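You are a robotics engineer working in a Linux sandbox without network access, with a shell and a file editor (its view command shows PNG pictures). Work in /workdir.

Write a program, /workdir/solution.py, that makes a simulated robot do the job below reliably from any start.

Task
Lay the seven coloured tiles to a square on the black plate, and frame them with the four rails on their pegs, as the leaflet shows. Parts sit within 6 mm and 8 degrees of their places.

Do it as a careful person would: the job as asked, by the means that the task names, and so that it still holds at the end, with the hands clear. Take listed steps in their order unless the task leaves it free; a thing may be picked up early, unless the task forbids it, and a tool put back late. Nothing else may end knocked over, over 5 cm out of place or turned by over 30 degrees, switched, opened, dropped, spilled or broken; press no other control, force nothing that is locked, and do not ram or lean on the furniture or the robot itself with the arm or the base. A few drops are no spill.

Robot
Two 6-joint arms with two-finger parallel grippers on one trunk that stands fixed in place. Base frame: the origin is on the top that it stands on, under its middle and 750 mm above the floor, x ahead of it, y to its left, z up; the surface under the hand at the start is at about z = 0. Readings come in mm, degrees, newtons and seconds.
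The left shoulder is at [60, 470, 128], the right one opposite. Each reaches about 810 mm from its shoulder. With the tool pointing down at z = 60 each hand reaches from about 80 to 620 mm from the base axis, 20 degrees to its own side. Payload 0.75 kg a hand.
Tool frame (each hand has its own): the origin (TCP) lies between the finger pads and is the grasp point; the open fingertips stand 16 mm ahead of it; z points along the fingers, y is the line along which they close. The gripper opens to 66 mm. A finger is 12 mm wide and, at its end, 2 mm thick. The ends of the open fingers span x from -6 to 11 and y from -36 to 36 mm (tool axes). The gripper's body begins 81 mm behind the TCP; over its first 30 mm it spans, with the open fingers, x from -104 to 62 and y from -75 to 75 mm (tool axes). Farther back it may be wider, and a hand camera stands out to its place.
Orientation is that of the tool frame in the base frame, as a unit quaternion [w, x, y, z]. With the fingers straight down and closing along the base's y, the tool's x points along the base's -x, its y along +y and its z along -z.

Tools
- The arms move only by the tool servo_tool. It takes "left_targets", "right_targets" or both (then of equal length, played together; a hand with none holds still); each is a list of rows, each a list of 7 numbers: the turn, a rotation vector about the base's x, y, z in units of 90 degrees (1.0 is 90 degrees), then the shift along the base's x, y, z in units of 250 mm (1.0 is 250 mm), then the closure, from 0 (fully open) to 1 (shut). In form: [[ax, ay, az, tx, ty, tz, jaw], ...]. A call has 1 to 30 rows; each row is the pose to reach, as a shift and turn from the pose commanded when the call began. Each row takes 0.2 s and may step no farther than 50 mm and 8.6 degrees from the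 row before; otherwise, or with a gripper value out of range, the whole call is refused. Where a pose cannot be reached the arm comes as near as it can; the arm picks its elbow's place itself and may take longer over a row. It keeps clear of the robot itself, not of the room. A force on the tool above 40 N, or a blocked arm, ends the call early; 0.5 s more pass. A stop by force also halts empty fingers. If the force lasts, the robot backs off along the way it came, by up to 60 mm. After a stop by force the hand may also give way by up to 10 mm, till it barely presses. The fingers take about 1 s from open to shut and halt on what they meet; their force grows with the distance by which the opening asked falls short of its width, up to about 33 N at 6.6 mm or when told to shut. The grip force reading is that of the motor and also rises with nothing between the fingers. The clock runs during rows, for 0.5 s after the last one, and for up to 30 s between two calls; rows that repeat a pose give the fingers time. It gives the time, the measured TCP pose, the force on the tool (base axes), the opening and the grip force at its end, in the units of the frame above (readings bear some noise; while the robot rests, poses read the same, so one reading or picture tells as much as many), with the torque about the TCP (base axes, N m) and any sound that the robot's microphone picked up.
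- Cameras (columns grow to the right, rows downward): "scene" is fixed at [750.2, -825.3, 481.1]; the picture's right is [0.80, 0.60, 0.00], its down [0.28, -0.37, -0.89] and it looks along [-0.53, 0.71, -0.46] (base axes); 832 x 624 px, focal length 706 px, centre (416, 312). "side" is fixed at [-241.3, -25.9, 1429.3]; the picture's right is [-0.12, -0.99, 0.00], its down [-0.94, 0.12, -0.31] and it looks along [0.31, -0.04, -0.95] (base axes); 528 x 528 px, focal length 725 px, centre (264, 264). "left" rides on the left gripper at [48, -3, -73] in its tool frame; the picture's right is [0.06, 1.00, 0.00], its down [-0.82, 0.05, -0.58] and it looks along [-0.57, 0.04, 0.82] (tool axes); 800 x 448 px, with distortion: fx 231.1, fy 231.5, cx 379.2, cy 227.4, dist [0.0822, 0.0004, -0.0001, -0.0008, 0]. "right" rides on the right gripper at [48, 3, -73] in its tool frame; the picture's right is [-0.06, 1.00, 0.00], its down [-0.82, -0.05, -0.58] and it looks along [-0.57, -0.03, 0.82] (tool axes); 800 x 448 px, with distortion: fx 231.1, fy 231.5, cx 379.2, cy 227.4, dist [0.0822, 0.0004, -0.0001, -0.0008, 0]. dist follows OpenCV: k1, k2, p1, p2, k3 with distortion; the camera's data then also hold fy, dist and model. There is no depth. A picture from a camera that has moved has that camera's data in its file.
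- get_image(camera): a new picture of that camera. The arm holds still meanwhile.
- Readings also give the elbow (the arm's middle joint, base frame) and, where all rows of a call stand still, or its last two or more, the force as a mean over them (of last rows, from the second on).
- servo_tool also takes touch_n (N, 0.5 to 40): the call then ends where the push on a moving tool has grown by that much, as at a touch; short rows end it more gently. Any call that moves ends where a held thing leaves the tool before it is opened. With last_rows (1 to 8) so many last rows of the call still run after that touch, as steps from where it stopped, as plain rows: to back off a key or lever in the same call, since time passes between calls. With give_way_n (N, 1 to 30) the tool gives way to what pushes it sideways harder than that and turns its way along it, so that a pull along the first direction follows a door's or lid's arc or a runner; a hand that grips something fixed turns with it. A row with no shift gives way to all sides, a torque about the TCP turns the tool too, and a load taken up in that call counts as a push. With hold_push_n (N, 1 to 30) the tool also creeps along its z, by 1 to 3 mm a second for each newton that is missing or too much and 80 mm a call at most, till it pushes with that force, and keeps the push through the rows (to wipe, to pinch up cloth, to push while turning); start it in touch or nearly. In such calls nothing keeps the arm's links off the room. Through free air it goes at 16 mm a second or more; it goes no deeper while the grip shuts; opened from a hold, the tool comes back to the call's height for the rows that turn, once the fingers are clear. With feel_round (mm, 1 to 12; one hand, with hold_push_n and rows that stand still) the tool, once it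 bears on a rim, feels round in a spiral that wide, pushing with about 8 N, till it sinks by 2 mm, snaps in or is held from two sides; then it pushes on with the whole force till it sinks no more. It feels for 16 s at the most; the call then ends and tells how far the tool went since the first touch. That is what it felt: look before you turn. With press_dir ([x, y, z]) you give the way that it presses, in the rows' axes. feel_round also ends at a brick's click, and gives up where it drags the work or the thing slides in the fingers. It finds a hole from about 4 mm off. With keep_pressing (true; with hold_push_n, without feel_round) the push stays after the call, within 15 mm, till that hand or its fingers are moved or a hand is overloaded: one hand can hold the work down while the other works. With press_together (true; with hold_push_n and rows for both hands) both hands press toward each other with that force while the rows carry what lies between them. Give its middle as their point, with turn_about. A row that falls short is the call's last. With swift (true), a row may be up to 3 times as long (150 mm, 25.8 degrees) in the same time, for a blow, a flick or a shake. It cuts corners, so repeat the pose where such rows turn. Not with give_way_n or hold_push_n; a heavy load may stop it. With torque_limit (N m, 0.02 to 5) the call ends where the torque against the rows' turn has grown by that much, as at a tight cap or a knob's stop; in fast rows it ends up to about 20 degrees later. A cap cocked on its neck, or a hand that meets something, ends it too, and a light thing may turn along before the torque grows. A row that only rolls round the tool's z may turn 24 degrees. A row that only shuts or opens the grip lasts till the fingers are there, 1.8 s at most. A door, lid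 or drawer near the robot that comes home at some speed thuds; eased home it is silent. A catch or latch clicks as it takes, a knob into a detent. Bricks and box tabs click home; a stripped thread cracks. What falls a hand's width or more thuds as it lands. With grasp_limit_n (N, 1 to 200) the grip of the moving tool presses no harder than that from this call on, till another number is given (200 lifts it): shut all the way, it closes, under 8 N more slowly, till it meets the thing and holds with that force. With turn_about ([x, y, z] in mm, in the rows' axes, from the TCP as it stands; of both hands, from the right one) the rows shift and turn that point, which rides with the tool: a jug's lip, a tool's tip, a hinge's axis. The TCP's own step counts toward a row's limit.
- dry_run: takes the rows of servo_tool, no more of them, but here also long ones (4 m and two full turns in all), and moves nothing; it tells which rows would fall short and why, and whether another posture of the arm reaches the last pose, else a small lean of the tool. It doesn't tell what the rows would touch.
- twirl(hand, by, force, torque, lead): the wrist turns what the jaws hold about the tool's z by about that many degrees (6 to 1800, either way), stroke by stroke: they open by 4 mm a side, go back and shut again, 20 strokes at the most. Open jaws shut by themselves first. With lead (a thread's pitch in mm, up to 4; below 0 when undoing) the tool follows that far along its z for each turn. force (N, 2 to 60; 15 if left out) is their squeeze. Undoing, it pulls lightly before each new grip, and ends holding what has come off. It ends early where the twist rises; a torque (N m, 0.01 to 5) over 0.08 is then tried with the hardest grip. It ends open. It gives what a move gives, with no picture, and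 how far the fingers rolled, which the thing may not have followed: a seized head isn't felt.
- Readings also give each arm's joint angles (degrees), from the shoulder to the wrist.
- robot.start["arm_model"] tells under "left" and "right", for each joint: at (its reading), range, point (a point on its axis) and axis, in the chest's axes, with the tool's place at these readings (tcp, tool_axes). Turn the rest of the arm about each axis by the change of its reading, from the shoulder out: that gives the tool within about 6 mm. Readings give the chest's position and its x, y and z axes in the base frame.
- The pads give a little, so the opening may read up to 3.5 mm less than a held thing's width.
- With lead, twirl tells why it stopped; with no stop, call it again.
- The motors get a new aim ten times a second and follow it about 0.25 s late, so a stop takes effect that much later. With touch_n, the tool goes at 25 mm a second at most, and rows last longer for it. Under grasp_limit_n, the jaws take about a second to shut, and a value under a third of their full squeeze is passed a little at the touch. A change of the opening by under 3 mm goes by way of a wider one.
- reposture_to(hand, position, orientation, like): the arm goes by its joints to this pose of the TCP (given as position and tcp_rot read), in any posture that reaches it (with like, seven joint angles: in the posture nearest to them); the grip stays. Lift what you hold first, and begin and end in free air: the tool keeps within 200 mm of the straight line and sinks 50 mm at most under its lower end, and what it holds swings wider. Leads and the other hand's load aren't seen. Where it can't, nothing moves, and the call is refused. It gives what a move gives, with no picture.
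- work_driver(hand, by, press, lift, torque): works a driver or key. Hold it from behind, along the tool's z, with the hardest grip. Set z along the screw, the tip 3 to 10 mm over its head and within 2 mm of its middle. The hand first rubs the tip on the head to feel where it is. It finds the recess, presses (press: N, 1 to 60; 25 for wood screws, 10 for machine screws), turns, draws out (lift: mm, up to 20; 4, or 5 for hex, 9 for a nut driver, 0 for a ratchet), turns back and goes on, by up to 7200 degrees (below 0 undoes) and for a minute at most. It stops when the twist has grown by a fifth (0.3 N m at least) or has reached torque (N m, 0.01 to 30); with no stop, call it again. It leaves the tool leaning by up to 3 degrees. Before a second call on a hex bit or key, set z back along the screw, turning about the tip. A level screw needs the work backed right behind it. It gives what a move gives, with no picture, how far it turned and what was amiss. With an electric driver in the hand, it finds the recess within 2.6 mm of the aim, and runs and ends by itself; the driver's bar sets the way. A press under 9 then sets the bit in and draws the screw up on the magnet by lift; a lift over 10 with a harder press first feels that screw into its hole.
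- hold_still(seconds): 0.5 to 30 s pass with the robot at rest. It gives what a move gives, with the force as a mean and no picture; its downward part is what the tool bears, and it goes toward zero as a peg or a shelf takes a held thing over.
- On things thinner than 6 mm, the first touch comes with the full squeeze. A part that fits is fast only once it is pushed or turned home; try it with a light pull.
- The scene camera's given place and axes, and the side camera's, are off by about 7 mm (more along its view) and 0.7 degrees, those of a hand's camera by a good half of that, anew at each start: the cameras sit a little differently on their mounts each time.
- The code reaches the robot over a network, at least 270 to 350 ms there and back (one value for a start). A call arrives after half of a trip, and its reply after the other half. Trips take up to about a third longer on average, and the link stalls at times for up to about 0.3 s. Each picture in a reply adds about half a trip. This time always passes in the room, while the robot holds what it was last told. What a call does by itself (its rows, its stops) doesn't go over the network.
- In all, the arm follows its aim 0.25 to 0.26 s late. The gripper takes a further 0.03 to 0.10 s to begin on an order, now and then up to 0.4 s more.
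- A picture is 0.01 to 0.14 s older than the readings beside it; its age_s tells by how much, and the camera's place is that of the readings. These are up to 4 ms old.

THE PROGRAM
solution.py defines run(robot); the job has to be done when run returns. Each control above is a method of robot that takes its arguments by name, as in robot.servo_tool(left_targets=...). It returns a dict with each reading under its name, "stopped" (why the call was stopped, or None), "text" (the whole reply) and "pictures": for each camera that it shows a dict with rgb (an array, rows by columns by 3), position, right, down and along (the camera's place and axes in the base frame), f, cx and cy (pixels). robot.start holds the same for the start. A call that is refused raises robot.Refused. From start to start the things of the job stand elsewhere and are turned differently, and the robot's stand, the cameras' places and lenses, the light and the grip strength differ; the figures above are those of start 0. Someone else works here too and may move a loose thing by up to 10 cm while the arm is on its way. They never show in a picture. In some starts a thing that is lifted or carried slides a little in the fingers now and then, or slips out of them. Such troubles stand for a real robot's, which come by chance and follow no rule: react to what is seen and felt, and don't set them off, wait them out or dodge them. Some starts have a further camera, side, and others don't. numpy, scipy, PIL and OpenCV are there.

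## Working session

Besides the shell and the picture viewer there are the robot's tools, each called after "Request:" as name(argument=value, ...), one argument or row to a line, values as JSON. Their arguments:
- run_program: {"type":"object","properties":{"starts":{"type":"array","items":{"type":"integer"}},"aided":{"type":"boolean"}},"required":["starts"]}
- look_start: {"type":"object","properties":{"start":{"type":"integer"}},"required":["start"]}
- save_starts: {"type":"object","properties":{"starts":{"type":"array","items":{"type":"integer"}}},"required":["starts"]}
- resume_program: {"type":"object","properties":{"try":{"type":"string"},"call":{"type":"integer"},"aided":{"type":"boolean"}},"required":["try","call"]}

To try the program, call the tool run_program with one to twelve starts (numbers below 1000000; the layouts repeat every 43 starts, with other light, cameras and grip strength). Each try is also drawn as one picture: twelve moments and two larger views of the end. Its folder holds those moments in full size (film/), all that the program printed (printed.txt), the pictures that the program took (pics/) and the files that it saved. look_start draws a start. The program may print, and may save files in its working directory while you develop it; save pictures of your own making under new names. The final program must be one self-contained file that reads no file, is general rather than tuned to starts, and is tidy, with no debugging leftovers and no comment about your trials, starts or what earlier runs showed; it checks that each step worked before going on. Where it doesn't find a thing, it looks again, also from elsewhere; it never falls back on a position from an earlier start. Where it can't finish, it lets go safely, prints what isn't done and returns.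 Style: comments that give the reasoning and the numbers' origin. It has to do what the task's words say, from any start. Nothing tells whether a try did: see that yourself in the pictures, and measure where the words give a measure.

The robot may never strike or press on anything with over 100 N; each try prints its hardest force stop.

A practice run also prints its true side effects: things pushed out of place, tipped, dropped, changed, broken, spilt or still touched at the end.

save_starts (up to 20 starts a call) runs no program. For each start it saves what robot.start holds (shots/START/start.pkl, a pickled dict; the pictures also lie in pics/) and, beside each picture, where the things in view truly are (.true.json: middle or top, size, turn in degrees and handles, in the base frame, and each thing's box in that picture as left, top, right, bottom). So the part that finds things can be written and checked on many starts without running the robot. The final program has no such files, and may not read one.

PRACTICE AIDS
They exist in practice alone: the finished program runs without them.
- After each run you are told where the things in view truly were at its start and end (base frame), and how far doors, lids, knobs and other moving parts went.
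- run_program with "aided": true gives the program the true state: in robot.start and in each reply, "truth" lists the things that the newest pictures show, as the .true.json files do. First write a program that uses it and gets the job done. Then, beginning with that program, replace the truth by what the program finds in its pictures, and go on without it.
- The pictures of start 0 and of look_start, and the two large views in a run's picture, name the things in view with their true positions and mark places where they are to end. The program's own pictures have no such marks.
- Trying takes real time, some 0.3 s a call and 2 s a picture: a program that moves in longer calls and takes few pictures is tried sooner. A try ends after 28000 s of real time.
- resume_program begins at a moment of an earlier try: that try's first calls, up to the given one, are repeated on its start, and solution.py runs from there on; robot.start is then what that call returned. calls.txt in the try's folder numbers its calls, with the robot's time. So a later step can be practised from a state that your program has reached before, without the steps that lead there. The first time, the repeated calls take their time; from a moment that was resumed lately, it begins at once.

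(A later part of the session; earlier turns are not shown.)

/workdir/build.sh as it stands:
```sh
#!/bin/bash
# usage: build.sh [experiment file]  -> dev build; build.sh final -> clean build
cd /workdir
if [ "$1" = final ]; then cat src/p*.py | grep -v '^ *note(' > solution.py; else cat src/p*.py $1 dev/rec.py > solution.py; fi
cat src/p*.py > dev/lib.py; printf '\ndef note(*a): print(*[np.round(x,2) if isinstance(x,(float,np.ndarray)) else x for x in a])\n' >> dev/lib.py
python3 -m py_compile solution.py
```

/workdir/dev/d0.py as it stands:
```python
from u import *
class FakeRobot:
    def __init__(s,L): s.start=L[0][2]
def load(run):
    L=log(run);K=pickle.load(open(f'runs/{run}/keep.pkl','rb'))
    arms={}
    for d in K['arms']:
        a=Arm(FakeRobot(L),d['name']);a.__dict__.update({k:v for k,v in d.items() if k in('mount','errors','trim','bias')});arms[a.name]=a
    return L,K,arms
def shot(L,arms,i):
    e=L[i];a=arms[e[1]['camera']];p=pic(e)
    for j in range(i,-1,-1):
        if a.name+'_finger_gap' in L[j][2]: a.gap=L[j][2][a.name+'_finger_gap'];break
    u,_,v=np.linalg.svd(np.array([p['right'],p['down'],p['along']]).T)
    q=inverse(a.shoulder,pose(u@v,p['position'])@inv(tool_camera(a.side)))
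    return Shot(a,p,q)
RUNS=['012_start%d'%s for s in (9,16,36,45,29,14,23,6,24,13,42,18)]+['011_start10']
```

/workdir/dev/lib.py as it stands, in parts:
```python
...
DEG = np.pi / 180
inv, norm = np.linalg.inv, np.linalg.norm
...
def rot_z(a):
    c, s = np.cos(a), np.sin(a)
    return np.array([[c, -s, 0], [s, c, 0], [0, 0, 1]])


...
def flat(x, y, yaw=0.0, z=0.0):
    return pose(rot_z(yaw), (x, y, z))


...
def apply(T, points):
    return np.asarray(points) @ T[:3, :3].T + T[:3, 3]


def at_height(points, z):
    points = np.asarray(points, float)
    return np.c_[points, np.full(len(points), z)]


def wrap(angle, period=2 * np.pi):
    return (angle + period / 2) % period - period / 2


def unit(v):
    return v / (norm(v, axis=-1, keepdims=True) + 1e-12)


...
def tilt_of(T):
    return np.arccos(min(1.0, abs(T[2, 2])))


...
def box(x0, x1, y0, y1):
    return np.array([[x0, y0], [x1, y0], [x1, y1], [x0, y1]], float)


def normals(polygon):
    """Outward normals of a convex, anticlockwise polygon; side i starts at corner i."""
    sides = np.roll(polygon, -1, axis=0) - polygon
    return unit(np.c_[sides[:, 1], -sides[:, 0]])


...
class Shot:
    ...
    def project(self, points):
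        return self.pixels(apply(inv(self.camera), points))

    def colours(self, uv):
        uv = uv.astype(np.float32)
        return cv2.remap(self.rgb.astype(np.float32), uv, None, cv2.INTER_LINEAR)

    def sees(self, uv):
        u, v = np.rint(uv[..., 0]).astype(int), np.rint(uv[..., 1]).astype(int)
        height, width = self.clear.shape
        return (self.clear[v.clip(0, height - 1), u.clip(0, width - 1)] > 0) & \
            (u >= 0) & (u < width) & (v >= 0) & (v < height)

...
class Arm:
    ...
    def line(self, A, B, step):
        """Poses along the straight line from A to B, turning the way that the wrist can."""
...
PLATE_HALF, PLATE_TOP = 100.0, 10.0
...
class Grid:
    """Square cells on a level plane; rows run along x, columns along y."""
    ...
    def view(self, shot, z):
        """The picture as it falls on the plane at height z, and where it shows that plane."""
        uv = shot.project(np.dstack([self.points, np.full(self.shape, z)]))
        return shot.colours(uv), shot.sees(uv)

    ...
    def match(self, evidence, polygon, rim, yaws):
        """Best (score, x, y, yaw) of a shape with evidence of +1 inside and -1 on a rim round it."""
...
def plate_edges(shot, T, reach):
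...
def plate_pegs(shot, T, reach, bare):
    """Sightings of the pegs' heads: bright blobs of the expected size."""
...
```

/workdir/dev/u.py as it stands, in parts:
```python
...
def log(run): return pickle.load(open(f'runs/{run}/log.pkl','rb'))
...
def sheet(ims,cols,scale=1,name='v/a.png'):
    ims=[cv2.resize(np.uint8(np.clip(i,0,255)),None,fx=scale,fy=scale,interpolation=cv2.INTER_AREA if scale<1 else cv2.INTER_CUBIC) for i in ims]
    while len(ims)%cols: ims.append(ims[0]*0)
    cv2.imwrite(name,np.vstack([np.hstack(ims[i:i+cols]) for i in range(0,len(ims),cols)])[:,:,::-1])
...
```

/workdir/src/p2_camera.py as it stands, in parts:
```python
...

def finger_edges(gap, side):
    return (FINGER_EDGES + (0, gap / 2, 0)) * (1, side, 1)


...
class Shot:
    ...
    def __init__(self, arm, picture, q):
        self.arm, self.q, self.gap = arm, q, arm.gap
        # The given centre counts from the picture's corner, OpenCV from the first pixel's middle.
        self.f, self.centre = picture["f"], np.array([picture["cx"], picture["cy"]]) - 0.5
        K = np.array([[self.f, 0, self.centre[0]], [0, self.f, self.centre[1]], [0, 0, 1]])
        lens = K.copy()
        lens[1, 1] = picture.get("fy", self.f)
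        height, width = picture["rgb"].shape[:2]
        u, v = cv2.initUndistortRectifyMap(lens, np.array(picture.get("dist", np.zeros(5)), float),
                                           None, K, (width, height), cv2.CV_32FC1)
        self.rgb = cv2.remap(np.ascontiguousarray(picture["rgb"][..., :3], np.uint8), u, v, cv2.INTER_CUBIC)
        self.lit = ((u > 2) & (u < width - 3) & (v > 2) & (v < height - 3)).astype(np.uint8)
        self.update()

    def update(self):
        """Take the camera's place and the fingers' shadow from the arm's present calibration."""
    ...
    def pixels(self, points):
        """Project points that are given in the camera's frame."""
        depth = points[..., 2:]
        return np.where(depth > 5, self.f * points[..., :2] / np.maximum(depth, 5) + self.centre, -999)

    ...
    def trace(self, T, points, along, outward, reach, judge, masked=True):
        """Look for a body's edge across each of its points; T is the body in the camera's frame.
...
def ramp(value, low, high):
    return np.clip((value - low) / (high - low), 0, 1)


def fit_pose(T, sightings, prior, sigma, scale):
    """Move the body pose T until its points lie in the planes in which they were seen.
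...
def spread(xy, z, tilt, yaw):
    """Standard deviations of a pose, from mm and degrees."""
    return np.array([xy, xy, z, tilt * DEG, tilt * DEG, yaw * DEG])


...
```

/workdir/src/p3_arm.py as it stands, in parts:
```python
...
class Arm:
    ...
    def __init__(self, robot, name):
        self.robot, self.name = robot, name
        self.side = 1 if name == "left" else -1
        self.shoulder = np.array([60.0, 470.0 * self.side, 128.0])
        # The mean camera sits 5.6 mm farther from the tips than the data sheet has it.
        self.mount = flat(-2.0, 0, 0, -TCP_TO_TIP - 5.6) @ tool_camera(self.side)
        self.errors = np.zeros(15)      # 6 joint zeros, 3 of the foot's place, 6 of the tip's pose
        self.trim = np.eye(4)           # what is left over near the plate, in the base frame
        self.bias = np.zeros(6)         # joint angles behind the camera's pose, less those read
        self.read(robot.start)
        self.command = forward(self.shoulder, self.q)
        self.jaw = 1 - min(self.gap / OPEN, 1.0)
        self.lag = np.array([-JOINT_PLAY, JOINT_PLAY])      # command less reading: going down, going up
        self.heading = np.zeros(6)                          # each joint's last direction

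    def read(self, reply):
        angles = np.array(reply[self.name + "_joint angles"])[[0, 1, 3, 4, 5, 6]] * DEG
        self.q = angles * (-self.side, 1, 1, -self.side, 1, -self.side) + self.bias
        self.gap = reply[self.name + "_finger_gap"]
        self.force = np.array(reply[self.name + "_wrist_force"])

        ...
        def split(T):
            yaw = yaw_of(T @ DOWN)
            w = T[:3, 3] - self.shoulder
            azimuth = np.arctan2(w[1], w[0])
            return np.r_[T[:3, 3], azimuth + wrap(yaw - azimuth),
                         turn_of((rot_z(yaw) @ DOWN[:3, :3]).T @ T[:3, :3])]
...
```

View /workdir/v/a.png

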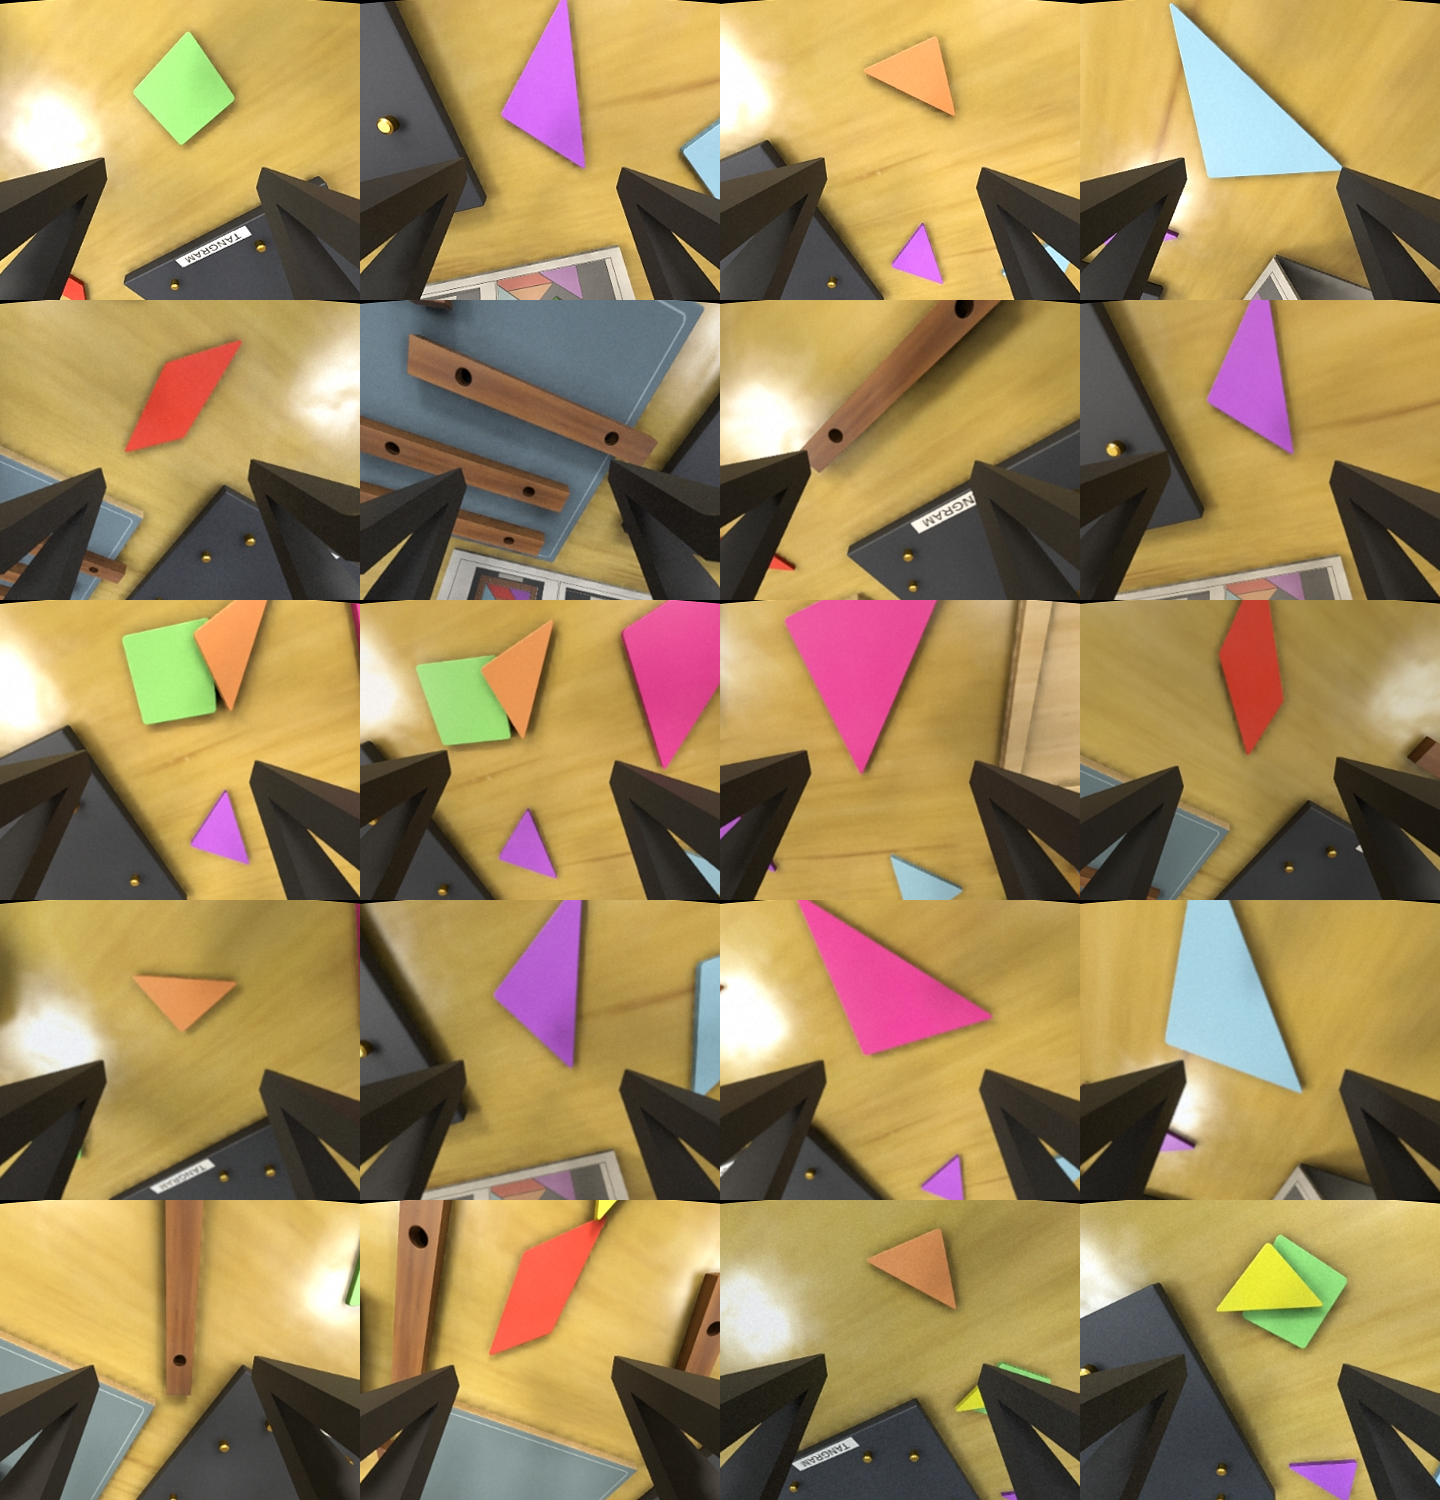

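```bash
cd /workdir && cat > dev/d3.py <<'EOF'
from d0 import *
from collections import defaultdict
def truth_all(L):
    th={}
    for e in L:
        t=e[2].get('truth') or []
        for x in (t['things'] if isinstance(t,dict) else t):
            if 'size' in x: th[(x['name'],tuple(x['centre']))]=x
    return list(th.values())
def table_colour(rgb,mask):
    p=rgb[mask>0][::7].astype(np.float32)
    hsv=cv2.cvtColor(p[None]/255,cv2.COLOR_RGB2HSV)[0]
    k=(hsv[:,0]>33)&(hsv[:,0]<56)&(hsv[:,1]>.35)&(hsv[:,1]<.72)&(hsv[:,2]>.3)
    return np.median(p[k],axis=0),k.mean()
if __name__=='__main__':
  out=[]
  for run in RUNS:
    if run.endswith('t18'): continue
    L,K,arms=load(run);th=truth_all(L)
    pl=[x for x in th if x['name']=='frame plate'][0]
    off=K['plate'][:2,3]-pl['centre'][:2]
    for i,e in enumerate(L):
        if e[0]!='get_image': continue
        sh=shot(L,arms,i);tc,fr=table_colour(sh.rgb,sh.clear)
        for x in th:
            if 'tile' not in x['name'] and x['name']!='frame rail': continue
            c=np.r_[np.array(x['centre'][:2])+off,x['foot_top_z'][1]]
            if norm(c-sh.camera[:3,3])>400: continue
            uv=sh.project(c+np.array([[dx,dy,0] for dx in(-2,0,2) for dy in (-2,0,2)]))
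            if not sh.sees(uv).all(): continue
            col=sh.colours(uv[None])[0]
            if np.ptp(col,axis=0).max()>25: continue
            out.append((run,sh.arm.name,i,x['name'],np.median(col,axis=0),tc,fr))
  pickle.dump(out,open('dev/col2.pkl','wb'));print(len(out))
EOF
python3 dev/d3.py; cat > dev/d4.py <<'EOF'
from u import *
out=pickle.load(open('dev/col2.pkl','rb'))
from collections import defaultdict
W=defaultdict(list)
for r in out: W[r[0],r[1]].append(r[5])
for k,v in W.items():
    v=np.array(v);print(k,np.median(v,0),v[:,1].min(),v[:,1].max(),np.round(np.median(v/v[:,1:2],0),2))
im=np.full((900,1400,3),255,np.uint8)
for r in out:
    wb=np.median(np.array(W[r[0],r[1]])/np.array(W[r[0],r[1]])[:,1:2],0)/(np.array([196,167,91])/167)
    c=r[4]/wb
    h,s,v=cv2.cvtColor(np.float32(c[None,None]/255),cv2.COLOR_RGB2HSV)[0,0]
    h=(h+20)%360
    col=tuple(int(x) for x in r[4][::-1])
    cv2.circle(im,(int(h*3.8),int(440-s*430)),2,col,-1)
    cv2.circle(im,(int(h*3.8),int(890-min(c.max()/r[5][1]*167/196,2)*210)),2,col,-1)
for h in range(-20,340,20):
    cv2.line(im,(int((h+20)*3.8),0),(int((h+20)*3.8),900),(220,220,220));cv2.putText(im,str(h),(int((h+20)*3.8),452),0,.4,(0,0,0))
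for s in range(0,11,2): cv2.putText(im,'S%.1f'%(s/10),(600,int(440-s*43)),0,.4,(0,0,0));cv2.putText(im,'V%.1f'%(s/5),(600,int(890-s*42)),0,.4,(0,0,0))
cv2.imwrite('v/a.png',im)
EOF
python3 dev/d4.py
```

```text
750
('012_start9', 'left') [238. 200. 112.] 182.0 223.0 [1.18 1.   0.57]
('012_start9', 'right') [218. 189. 111.] 158.0 198.0 [1.16 1.   0.58]
('012_start16', 'left') [211. 192. 114.] 180.0 215.0 [1.1  1.   0.59]
('012_start16', 'right') [156. 142.  84.] 131.0 167.0 [1.09 1.   0.59]
('012_start36', 'left') [219. 186. 102.] 174.0 206.0 [1.19 1.   0.54]
('012_start36', 'right') [196. 168.  96.] 151.0 186.0 [1.16 1.   0.58]
('012_start45', 'left') [198. 166.  88.] 160.0 187.0 [1.2  1.   0.53]
('012_start45', 'right') [191. 158.  82.] 130.0 171.0 [1.21 1.   0.52]
('012_start29', 'left') [204. 169.  86.] 154.0 194.0 [1.22 1.   0.51]
('012_start29', 'right') [187. 156.  83.] 134.0 177.0 [1.19 1.   0.53]
('012_start14', 'left') [169.  151.   83.5] 133.0 160.0 [1.13 1.   0.55]
('012_start14', 'right') [170. 148.  84.] 127.0 158.0 [1.16 1.   0.57]
('012_start23', 'left') [189.5 159.5  83.5] 138.0 179.0 [1.19 1.   0.51]
('012_start23', 'right') [217.  181.5  96. ] 168.0 206.0 [1.19 1.   0.53]
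('012_start6', 'left') [194. 174.  98.] 160.0 184.0 [1.13 1.   0.56]
('012_start6', 'right') [206. 177. 102.] 147.0 193.0 [1.16 1.   0.58]
('012_start24', 'left') [210. 174.  94.] 156.0 190.0 [1.21 1.   0.53]
('012_start24', 'right') [208. 176.  97.] 143.0 190.0 [1.19 1.   0.56]
('012_start13', 'left') [186. 152.  79.] 142.0 162.0 [1.23 1.   0.52]
('012_start13', 'right') [163. 137.  75.] 118.0 165.0 [1.19 1.   0.56]
('012_start42', 'left') [206. 175.  95.] 151.0 192.0 [1.17 1.   0.55]
('012_start42', 'right') [231. 186. 104.] 175.0 201.0 [1.24 1.   0.56]
('011_start10', 'left') [223. 179.  96.] 161.0 211.0 [1.24 1.   0.52]
('011_start10', 'right') [188.  163.5  91. ] 152.0 171.0 [1.15 1.   0.55]
```

View /workdir/v/a.png

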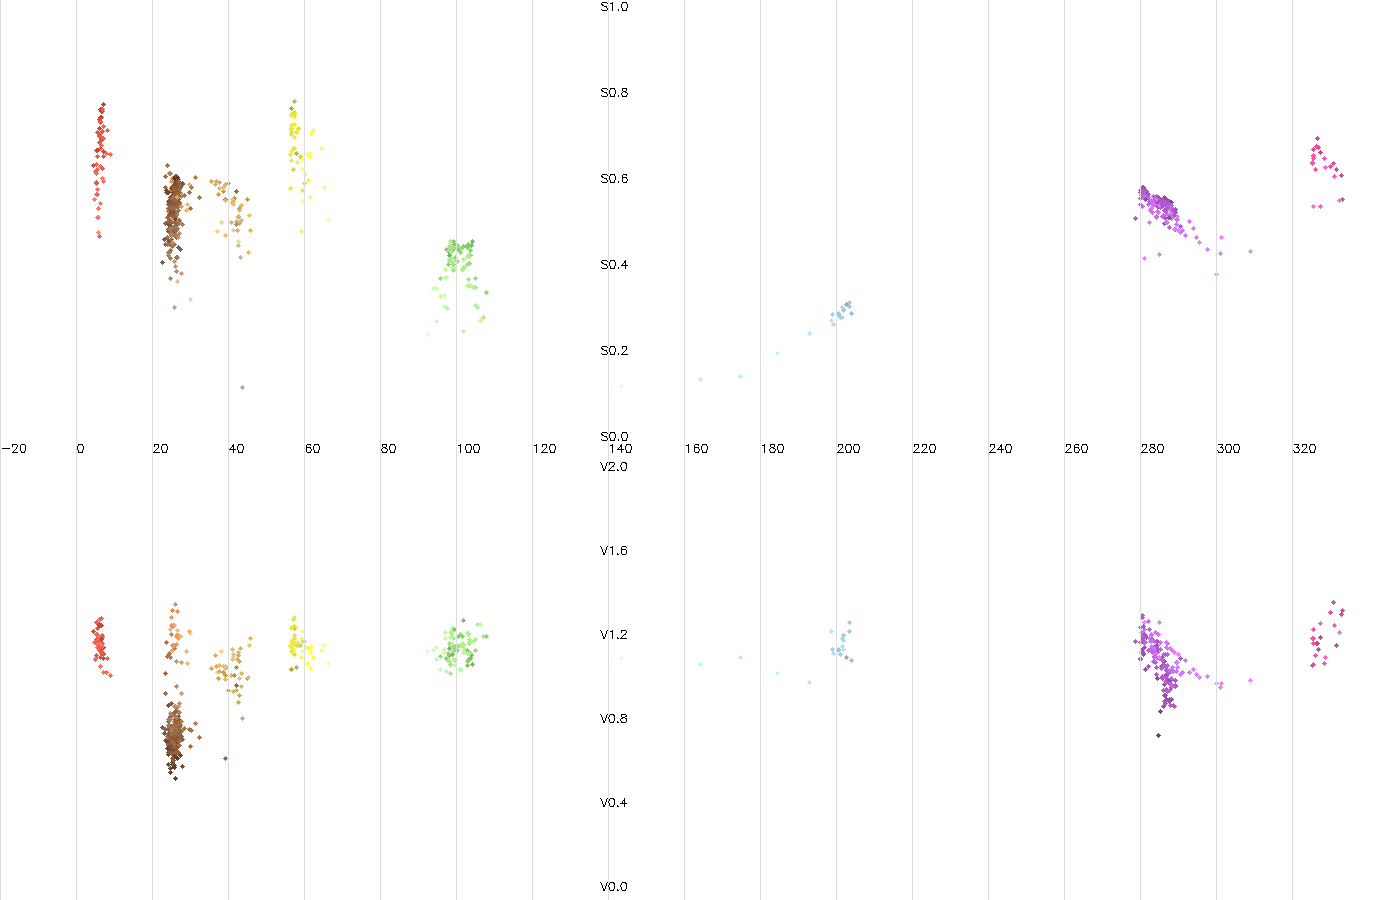

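```bash
cd /workdir && cat > src/p5_parts.py <<'EOF'


# --------------------------------------------------------------------- parts

# Corners of the tiles in the leaflet's square of 128 mm, in the plate frame, in steps of 32 mm.
TILES = {"pink": [(2, 2), (0, 0), (2, -2)], "blue": [(2, -2), (0, 0), (-2, -2)],
         "yellow": [(2, 2), (0, 2), (1, 1)], "orange": [(0, 0), (-1, 1), (-1, -1)],
         "red": [(-1, 1), (-2, 0), (-2, -2), (-1, -1)], "purple": [(0, 2), (-2, 2), (-2, 0)],
         "green": [(0, 2), (-1, 1), (0, 0), (1, 1)]}
TILE_HEIGHT, TILE_INSET = 5.0, 0.3          # a tile is cut that much under its place, on each side
RAIL_HALF, RAIL_HEIGHT = np.array([73.0, 9.0]), 12.0
HOLES, HOLE_RADIUS = np.array([[45.0, 0], [-45.0, 0]]), 4.5
# Hue range, least saturation, and range of brightness over the table's, after white balance.
COLOURS = {"red": (-6, 13, 0.4, 0.6, 9), "orange": (19, 32, 0.3, 0.93, 9), "rail": (17, 32, 0.28, 0.2, 0.9),
           "table": (36, 50, 0.25, 0.45, 9), "yellow": (55, 72, 0.4, 0.7, 9), "green": (85, 120, 0.18, 0.7, 9),
           "blue": (150, 215, 0.1, 0.88, 9), "purple": (270, 310, 0.3, 0.55, 9), "pink": (316, 345, 0.35, 0.6, 9)}


def coloured(shot, rgb, name, slack=0.0):
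    """How well colours of this picture suit the named thing, from 0 to 1; slack widens the ranges."""
    hsv = cv2.cvtColor(np.float32(rgb / shot.arm.tint).reshape(1, -1, 3), cv2.COLOR_RGB2HSV).reshape(rgb.shape)
    first, last, saturation, dim, bright = COLOURS[name]
    off = abs(wrap(hsv[..., 0] - (first + last) / 2, 360)) - (last - first) / 2 - 12 * slack
    light = hsv[..., 2] / shot.light
    return ramp(off, 3, -1) * ramp(hsv[..., 1] / saturation + slack / 2, 0.7, 1.1) * \
        ramp(np.minimum(light - dim, bright - light) + 0.4 * slack, -0.06, 0.04)


class Body:
    """A convex prism that stands on z = 0 of its frame; T is its pose, None while unknown."""

    def __init__(self, outline, height, T=None):
        self.outline, self.height, self.T = outline, height, T
        n = normals(outline)
        self.normals = np.vstack([at_height(n, 0), (0, 0, 1), (0, 0, -1)])
        self.offsets = np.r_[np.sum(outline * n, axis=1), height, 0]
        self.corners = np.vstack([at_height(outline, 0), at_height(outline, height)])

    def distance(self, points):
        """How far points lie beyond the body's faces (below 0: inside)."""
        return (apply(inv(self.T), points) @ self.normals.T - self.offsets).max(axis=-1)

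    def hides(self, eye, points, margin):
        """Whether the body, grown sideways by margin, lies between the eye and each point."""
        start = self.distance_to_faces(eye, margin)
        end = self.distance_to_faces(points, margin)
        t = start / np.where(abs(start - end) < 1e-9, 1e-9, start - end)
        enter = np.where(start > end, t, 0).max(axis=-1).clip(0)
        leave = np.where(start <= end, t, 1).min(axis=-1)
        return (enter < leave) & (enter < 0.985)

    def distance_to_faces(self, points, margin):
        return apply(inv(self.T), points) @ self.normals.T - self.offsets - margin * (self.normals[:, 2] == 0)

    def footprint(self, T=None):
        xy = apply(self.T if T is None else T, self.corners)[:, :2]
        return cv2.convexHull(np.float32(xy))[:, 0].astype(float)


class Part(Body):
    """A tile or rail. Its frame lies under its centre of area; folds is its number of like turns."""

    def __init__(self, name):
        self.name, self.is_rail = name, name == "rail"
        self.folds = {"green": 4, "red": 2, "rail": 2}.get(name, 1)
        if self.is_rail:
            super().__init__(box(-1, 1, -1, 1) * RAIL_HALF, RAIL_HEIGHT)
        else:
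            corners = 32.0 * np.array(TILES[name])
            n, before = normals(corners), np.roll(normals(corners), 1, axis=0)
            inward = (n + before) / (1 + np.sum(n * before, axis=1))[:, None]
            super().__init__(corners - corners.mean(axis=0) - TILE_INSET * inward, TILE_HEIGHT)
            self.home = flat(*corners.mean(axis=0), z=PLATE_TOP)
        count = len(self.outline)
        self.faces = [(self.corners[count:], self.normals[count])]
        if self.is_rail:
            self.faces += [(self.corners[[i, (i + 1) % 4, (i + 1) % 4 + 4, i + 4]], self.normals[i]) for i in (0, 2)]
            self.faces += [(self.corners[3::-1], self.normals[5])]

    def alike(self, T):
        """All poses in which the part covers the same place."""
        return [T @ flat(0, 0, k * 2 * np.pi / self.folds) for k in range(self.folds)]


def face_samples(corners, normal):
    """Points along a face's outline, short of its rounded corners, their directions, and inner points."""
    points, along = [], []
    for a, b in zip(corners, np.roll(corners, -1, axis=0)):
        length = norm(b - a)
        t = np.linspace(3.5, length - 3.5, int(np.clip(length / 3.5, 3, 20))) / length
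        points.append(a + t[:, None] * (b - a))
        along.append(np.tile(unit(b - a), (len(t), 1)))
    points, along = np.vstack(points), np.vstack(along)
    middle = corners.mean(axis=0)
    return points, along, np.cross(along, normal), np.vstack([middle + k * (points - middle) for k in (0.3, 0.7)])


def part_sightings(shot, part, T, reach, bodies):
    """Edges of the part's faces, and rims of its holes, that this picture shows; and how many it should."""
    M = inv(shot.camera) @ T
    eye = inv(M)[:3, 3]

    def in_view(points):
        seen = shot.sees(shot.pixels(apply(M, points)))
        for body in bodies:
            if body is not part and body.T is not None and norm(body.T[:2, 3] - T[:2, 3]) < 400:
                seen &= ~body.hides(shot.camera[:3, 3], apply(T, points), 1.0)
        return seen

    def same(rgb, own):
        light = (rgb.sum(axis=-1) + 10) / (own.sum() + 10)
        cast = norm(rgb / light[..., None] - own, axis=-1) / norm(own)
        return ramp(abs(np.log(light)), 0.4, 0.15) * ramp(cast, 0.14, 0.06)

    sightings, wanted = [], 0
    for corners, normal in part.faces:
        if unit(eye - corners.mean(axis=0)) @ normal < 0.35:
            continue
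        points, along, outward, inner = face_samples(corners, normal)
        keep = in_view(points)
        inner = inner[in_view(inner)]
        if not keep.any() or len(inner) < 4:
            continue
        wanted += keep.sum()
        rgb = shot.colours(shot.pixels(apply(M, inner))[None])[0]
        rgb = rgb[coloured(shot, rgb, part.name, slack=float(reach < 7)) > 0.5]
        if len(rgb) < 0.25 * len(inner):
            continue
        own = np.median(rgb, axis=0)
        points, along, outward = points[keep], along[keep], outward[keep]
        index, planes, _ = shot.trace(M, points, along, outward, reach,
                                      lambda a, b: same(a, own) * (1 - 0.65 * same(b, own)))
        sightings.append((shot, shot.camera, points[index], planes, np.full(len(index), 0.5)))
        if part.is_rail and normal[2] and reach < 7 and norm(eye) < 260:
            outward = np.tile([rot_z(a)[:, 0] for a in np.arange(10) * 36 * DEG], (2, 1))
            points = at_height(np.repeat(HOLES, 10, axis=0), corners[0, 2]) + HOLE_RADIUS * outward
            keep = in_view(points)
            points, outward = points[keep], outward[keep]
            index, planes, count = shot.trace(M, points, np.cross((0, 0, 1), outward), outward, min(reach, 4),
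                                              lambda a, b: same(b, own) * (1 - same(a, own)))
            sightings.append((shot, shot.camera, points[index], planes, np.full(len(index), 1.0)))
            wanted += count
    return sightings, wanted


def fit_part(shots, part, prior, sigma, reaches, bodies=()):
    """The part's pose, the share of its visible outline that bears it out, and its doubt in mm."""
    T = prior
    for reach in reaches:
        found = [part_sightings(shot, part, T, reach, bodies) for shot in shots]
        T, information, miss = fit_pose(T, sum((f[0] for f in found), []), prior, sigma, max(0.6, reach / 4))
    support = np.sum(abs(miss) < 1.0) / max(sum(f[1] for f in found), 15)
    variance = np.diag(inv(information + np.diag(sigma ** -2.0)))
    return T, support, np.sqrt(variance[0] + variance[1] + 30 ** 2 * variance[5])
EOF
python3 - <<'EOF'
import re
p='/workdir/src/p2_camera.py';s=open(p).read()
s=s.replace("""        self.update()

    def update(self):""","""        # Exposure changes from picture to picture; the yellow table, where it shows, is the yardstick.
        sample = np.float32(self.rgb[::5, ::5])
        hue, saturation, value = cv2.split(cv2.cvtColor(sample, cv2.COLOR_RGB2HSV))
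        table = sample[(abs(hue - 44) < 11) & (abs(saturation - 0.53) < 0.18) & (value > 80)]
        self.table = np.median(table, axis=0) if len(table) > 300 else 1.15 * TABLE_COLOUR
        self.light = self.table[1] * TABLE_COLOUR[0] / TABLE_COLOUR[1]
        self.update()

    def update(self):""")
s=s.replace("""

def finger_edges(""","""TABLE_COLOUR = np.array([196.0, 167.0, 91.0])       # as a camera of average colour cast shows it


def finger_edges(""",1)
open(p,'w').write(s)
p='/workdir/src/p3_arm.py';s=open(p).read()
s=s.replace("        self.read(robot.start)","        self.tint = np.ones(3)          # the camera's colour cast\n        self.read(robot.start)")
open(p,'w').write(s)
EOF
./build.sh dev/x3.py
cat >> dev/d0.py <<'EOF'
def set_tint(L,K,arms):
    S={i:shot(L,arms,i) for i,t in K['tags'].items() if t=='survey'}
    for a in arms.values():
        t=np.median([s.table/s.table[1] for s in S.values() if s.arm is a],axis=0);a.tint=t/(TABLE_COLOUR/TABLE_COLOUR[1])
    return S
def draw(im,sh,part,T,col=(255,255,255),k=1):
    for f,n in part.faces:
        uv=sh.project(apply(T,f));cv2.polylines(im,[np.int32(((uv+.5)*k-.5)*16)],True,col,1,cv2.LINE_AA,4)
    if part.is_rail:
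        for h in HOLES:
            uv=sh.project(apply(T,at_height([h+HOLE_RADIUS*rot_z(a)[:2,0] for a in np.arange(16)*np.pi/8],12)));cv2.polylines(im,[np.int32(((uv+.5)*k-.5)*16)],True,col,1,cv2.LINE_AA,4)
def truth_all(L):
    th={}
    for e in L:
        t=e[2].get('truth') or []
        for x in (t['things'] if isinstance(t,dict) else t):
            if 'size' in x: th[(x['name'],tuple(x['centre']))]=x
    return list(th.values())
EOF
cat > dev/d5.py <<'EOF'
from d0 import *
import time
ims=[];res=[]
for run in RUNS[:11]:
    L,K,arms=load(run);S=set_tint(L,K,arms)
    for i,x in K['hover']:
        sh=shot(L,arms,i);c=np.array(x['centre'])
        names={'fra':['rail'],'lar':['pink','blue'],'sma':['yellow','orange'],'med':['purple'],'squ':['green'],'par':['red']}[x['name'][:3]]
        best=None
        for n in names:
            p=Part(n);g=Grid(c[0]-100,c[0]+100,c[1]-100,c[1]+100,2.0);z=x['foot_top_z'][1]
            rgb,seen=g.view(sh,z);ev=seen*(2*coloured(sh,rgb,n)-1)*(norm(g.points-c[:2],axis=-1)<(90 if n=='rail' else 70))
            m=g.match(ev,p.outline,6,np.arange(0,360/p.folds,6)*DEG if n!='rail' else [x['yaw']*DEG])
            if best is None or m>best[0]: best=(m,p)
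        m,p=best;T0=flat(m[1],m[2],m[3],z-p.height);t=time.time()
        T,sup,doubt=fit_part([sh],p,T0,spread(6,3,1,6),(12,6,3,2))
        print(run[4:],i,p.name,'%.2f sup %.2f doubt %.2f'%(m[0],sup,doubt),T[:3,3]-(c[0],c[1],x['foot_top_z'][0]),'tilt %.1f/%d'%(tilt_of(T)/DEG,x['tilt']),'%.2fs'%(time.time()-t)) if sup<0.8 or p.is_rail else None
        res.append((p.name,T[2,3]-x['foot_top_z'][0],sup,x['tilt']))
        if sup<0.75:
            im=cv2.resize(sh.rgb,None,fx=1,fy=1);draw(im,sh,p,T);ims.append(im[0:300,180:580])
for n in list(TILES)+['rail']:
    a=np.array([r[1:3] for r in res if r[0]==n and r[2]>.7 and r[3]==0]);print(n,len(a),np.median(a,0),a.std(0))
sheet(ims[:12],4,1)
EOF
python3 dev/d5.py
```

```text
start9 91 orange 0.18 sup 0.00 doubt 9.05 [-52.  -0.   0.] tilt 0.0/0 0.00s
start9 120 rail 0.36 sup 0.97 doubt 0.60 [-61.14   8.42   7.5 ] tilt 0.9/7 0.01s
start16 93 pink 0.12 sup 0.00 doubt 9.05 [-78.  -4.   0.] tilt 0.0/0 0.00s
start16 122 rail 0.73 sup 1.00 doubt 0.25 [-9.55  0.25 -3.16] tilt 0.0/0 0.01s
start16 124 rail 0.62 sup 0.82 doubt 0.69 [-10.89   0.19   9.46] tilt 0.6/7 0.01s
start16 126 rail 0.88 sup 1.00 doubt 0.24 [-9.4   0.12 -2.6 ] tilt 0.2/0 0.01s
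start36 126 rail 0.87 sup 0.97 doubt 0.25 [ 1.65  1.44 -3.55] tilt 0.2/0 0.01s
start36 130 rail 0.72 sup 0.44 doubt 1.46 [29.4   8.11 10.58] tilt 0.7/6 0.01s
start45 93 green 0.27 sup 0.73 doubt 0.29 [-0.05  1.97 -3.06] tilt 0.1/0 0.01s
start45 128 rail 0.78 sup 1.00 doubt 0.25 [ 2.68  3.27 -3.14] tilt 0.6/0 0.01s
start45 130 rail 0.50 sup 0.98 doubt 0.30 [ 3.25  2.74 -1.97] tilt 0.2/0 0.01s
start29 89 rail 0.71 sup 0.60 doubt 6.01 [-4.03 -5.93 -2.5 ] tilt 0.2/0 0.01s
start29 128 rail 0.66 sup 0.52 doubt 1.53 [20.18  5.41 -2.27] tilt 0.4/0 0.01s
start14 126 rail 0.85 sup 1.00 doubt 0.27 [ 6.71  6.01 -3.12] tilt 0.3/0 0.01s
start14 128 rail 0.89 sup 1.00 doubt 0.26 [ 6.58  6.34 -3.48] tilt 0.3/0 0.01s
start23 124 rail 0.67 sup 1.00 doubt 0.67 [-4.32  1.93 -2.79] tilt 0.1/0 0.01s
start23 128 rail 0.59 sup 0.60 doubt 0.41 [ 2.15  4.01 11.8 ] tilt 0.9/21 0.01s
start23 130 rail 0.57 sup 0.98 doubt 0.66 [-0.79  2.66 -2.49] tilt 0.1/0 0.01s
start6 95 green 0.49 sup 0.77 doubt 0.30 [ 0.28  1.84 -3.58] tilt 0.1/0 0.01s
start6 124 rail 0.77 sup 0.93 doubt 0.26 [-3.33  0.83 -2.95] tilt 0.2/0 0.01s
start6 128 rail 0.70 sup 0.94 doubt 0.28 [-5.25  1.87 -1.8 ] tilt 0.2/0 0.01s
start24 131 rail 0.06 sup 0.00 doubt 9.05 [ 8. -6.  0.] tilt 0.0/0 0.00s
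start24 133 rail 0.00 sup 0.00 doubt 9.05 [-100. -100.    0.] tilt 0.0/0 0.00s
start24 135 red 0.00 sup 0.00 doubt 9.05 [-100. -100.    0.] tilt 0.0/0 0.00s
start24 137 rail 0.00 sup 0.00 doubt 9.05 [-100. -100.    6.] tilt 0.0/90 0.00s
start13 124 rail 0.75 sup 0.79 doubt 0.26 [-0.62 -0.79 -2.27] tilt 0.2/0 0.01s
start13 126 rail 0.67 sup 0.93 doubt 0.25 [-0.73 -1.21 -4.31] tilt 0.3/0 0.01s
start13 128 rail 0.68 sup 0.71 doubt 0.69 [-9.07 -0.98 15.05] tilt 0.1/39 0.01s
pink 6 [-3.27  1.  ] [0.78 0.01]
blue 4 [-2.95  1.  ] [0.88 0.  ]
yellow 8 [-2.17  1.  ] [0.8 0. ]
orange 8 [-2.62  1.  ] [0.57 0.  ]
red 8 [-2.58  1.  ] [0.59 0.02]
purple 11 [-2.93  1.  ] [0.95 0.  ]
green 9 [-3.14  1.  ] [0.54 0.11]
rail 13 [-2.95  0.98] [0.66 0.06]
```

```bash
cd /workdir && cat runs/012_start24/notes.txt | cut -c1-220; cat > dev/d6.py <<'EOF'
from d0 import *
import lib
ims=[]
L,K,arms=load('012_start24')
for i in (129,131,133,135,137):
    if L[i][0]=='get_image': ims.append(shot(L,arms,i).rgb)
print([(i,e[2]['stopped']) for i,e in enumerate(L) if e[2].get('stopped')])
L,K,arms=load('012_start14')
for i,t in K['tags'].items():
    if t=='touch': ims.append(shot(L,arms,i).rgb)
sheet(ims[:6],2,0.85)
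EOF
python3 dev/d6.py
```

```text
[16] left mount [-1.52 -0.85 11.   -0.51 -0.07 -0.11]
[31] right mount [ 1.96 -5.22  3.01  0.72  0.14  0.27]
[32] plate [325.  80.] 0.0 0.86
[34] left 0 0 None miss [-3.6  -0.37 -9.97] n 156 [ 8.95  2.83 -0.71  2.32 -1.35 -2.74]
[36] left 55 0 None miss [2.02 0.32 4.56] n 132 [ 1.31  2.12  0.09  0.35 -0.    0.23]
[38] left -55 0 None miss [-1.37  0.06 -0.71] n 122 [ 0.49 -0.15 -0.16 -0.18 -0.06 -0.03]
[41] left 100 0 None miss [-1.53  0.61  0.03] n 134 [ 0.05  0.75  0.07 -0.02 -0.07  0.01]
[44] left -100 0 None miss [-0.16  0.78 -1.26] n 109 [ 0.2   0.47 -0.13 -0.02  0.12  0.12]
[46] left 25 0 None miss [ 1.74  0.61 -6.3 ] n 114 [ 0.24  0.22  0.33  0.06 -0.01 -0.  ]
[49] right 0 0 None miss [-10.91   3.12 -15.64] n 146 [-7.48 -3.36  0.82 -0.58  1.71  0.87]
[51] right 55 0 None miss [0.6  2.03 2.81] n 128 [ 0.27  0.19  0.01  0.13 -0.24 -0.12]
[53] right -55 0 None miss [-0.35 -1.46 -1.63] n 130 [ 0.98 -0.81  1.26 -0.09  0.2  -0.08]
[56] right 100 0 None miss [-0.59 -0.79  0.31] n 95 [-0.22 -0.32  0.1  -0.33  0.1  -0.01]
[59] right -100 0 None miss [-19.52  -4.88 -27.51] n 126 [ 0.29 -0.23 -0.33  0.03  0.12  0.04]
[61] right 25 2 None miss [23.32 14.03 21.82] n 83 [-0.14  0.   -0.02 -0.4  -0.41 -0.24]
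[62] plate [329.86  72.01] -0.12 res [0.26 0.29 0.31 0.37 0.43 0.33]
[62] left [-0.11  0.06 -0.14 -1.42 -1.18 -2.67  0.27  0.38 -1.26  1.12  0.24  0.15  0.23  0.07 -0.02] lag [-1.   -0.31  0.27  0.89 -1.54 -0.74 -0.69  1.4   1.12  1.25 -0.89 -0.21]
[62] right [ 0.76 -0.03  0.1  -1.93 -1.08  1.76 -0.27 -0.38 -2.59  1.12 -0.18  0.19 -0.15 -0.22  0.01] lag [-28.49   5.01  -1.91  31.51   5.85  29.02 -28.32   6.42  -1.66  31.63   6.04  29.19]
[138] real 276.61 cpu 4.63
[]
```

View /workdir/v/a.png

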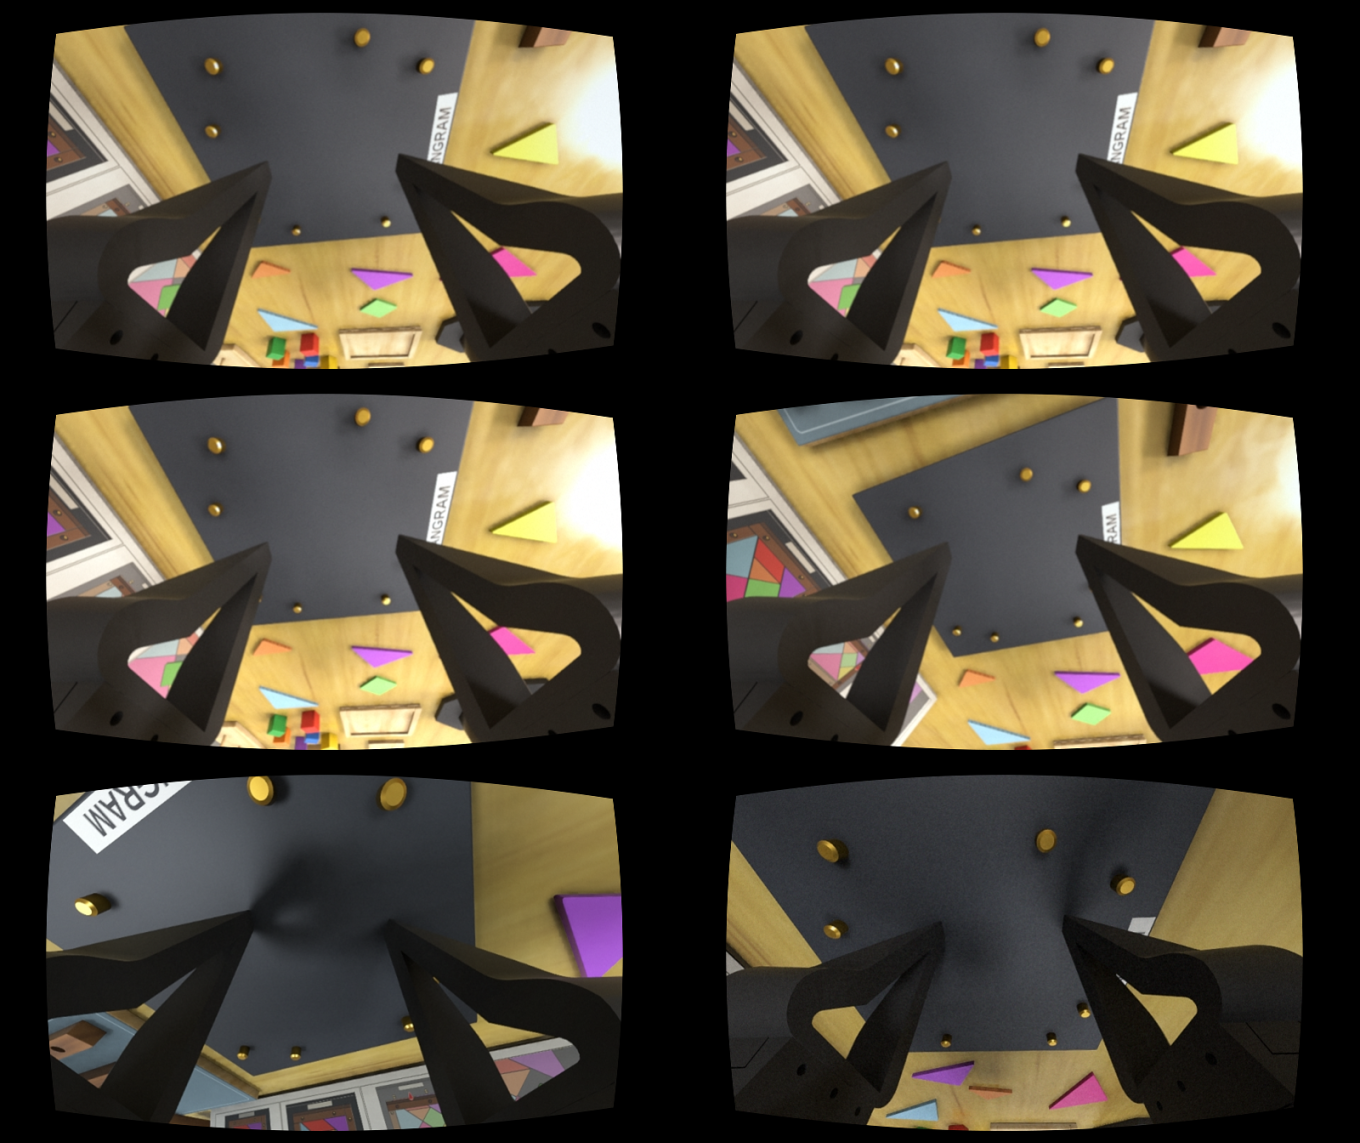

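```bash
cd /workdir && cat > dev/d7.py <<'EOF'
from d0 import *
import lib
out=[];pz=[]
for run in RUNS[:11]:
    if '24' in run: continue
    L,K,arms=load(run)
    for i,e in enumerate(L):
        if e[0]!='get_image': continue
        sh=shot(L,arms,i);T=K['plate']
        if norm(sh.camera[:3,3]-T[:3,3])>330: continue
        # fit on pegs and top edges only, then measure the bottom edges' height
        for reach in (5,3,2):
            S=plate_edges(sh,T,reach);top=[s for s in S if len(s[2]) and s[2][0,2]>5];pg=plate_pegs(sh,T,reach+3,slice(None))
            T,info,miss=fit_pose(T,top+pg,K['plate'],spread(1,1,.3,.3),0.6)
        if len(miss)<50: continue
        M=inv(sh.camera)@T
        for s in plate_edges(sh,T,4):
            if len(s[2])>10 and s[2][0,2]<5:
                n=s[3]@M[:3,:3];n=n/norm(n,axis=1)[:,None]
                if abs(n[:,2]).mean()<0.4: continue
                d=-np.sum(s[3]*apply(M,s[2]),axis=1)/(s[3]@M[:3,2]);out.append(np.median(d))
out=np.array(out);print(len(out),np.percentile(out,[10,25,50,75,90]))
EOF
python3 dev/d7.py; python3 - <<'EOF'
import json,glob
for s in (42,18,2,3,6,13):
    for x in json.load(open(f'/workdir/shots/{s}/pics/000_scene.true.json'))['things']:
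        if x.get('tilt') or (x.get('foot_top_z',[0])[0] not in (0,10)): print(s,{k:v for k,v in x.items() if k!='box'})
EOF
```

```text
28 [-0.68 -0.15  0.16  0.32  0.65]
42 {'name': 'frame rail', 'centre': [465.0, 5.0, 11.0], 'size': [146.0, 18.0, 12.0], 'yaw': 99.0, 'tilt': 4, 'foot_top_z': [0.0, 22.0]}
18 {'name': 'frame rail', 'centre': [383.0, -91.0, 9.0], 'size': [146.0, 18.0, 12.0], 'yaw': 178.0, 'tilt': 90, 'foot_top_z': [0.0, 18.0]}
18 {'name': 'frame rail', 'centre': [478.0, -303.0, 16.0], 'size': [146.0, 18.0, 12.0], 'yaw': -55.0, 'tilt': 9, 'foot_top_z': [0.0, 32.0]}
2 {'name': 'frame rail', 'centre': [504.0, -291.0, 10.0], 'size': [146.0, 18.0, 12.0], 'yaw': 69.0, 'tilt': 36, 'foot_top_z': [0.0, 20.0]}
2 {'name': 'small triangle tile', 'centre': [256.0, 217.0, 8.0], 'size': [44.0, 49.0, 5.0], 'yaw': 71.0, 'tilt': 0, 'foot_top_z': [5.0, 10.0]}
3 {'name': 'small triangle tile', 'centre': [121.0, 0.0, 6.0], 'size': [49.0, 44.0, 5.0], 'yaw': 127.0, 'tilt': 8, 'foot_top_z': [0.0, 12.0]}
3 {'name': 'small triangle tile', 'centre': [170.0, 257.0, 8.0], 'size': [44.0, 49.0, 5.0], 'yaw': 31.0, 'tilt': 0, 'foot_top_z': [5.0, 10.0]}
6 {'name': 'small triangle tile', 'centre': [262.0, 226.0, 8.0], 'size': [49.0, 44.0, 5.0], 'yaw': 111.0, 'tilt': 0, 'foot_top_z': [5.0, 10.0]}
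13 {'name': 'frame rail', 'centre': [366.0, -420.0, 10.0], 'size': [146.0, 18.0, 12.0], 'yaw': -176.0, 'tilt': 39, 'foot_top_z': [0.0, 21.0]}
```

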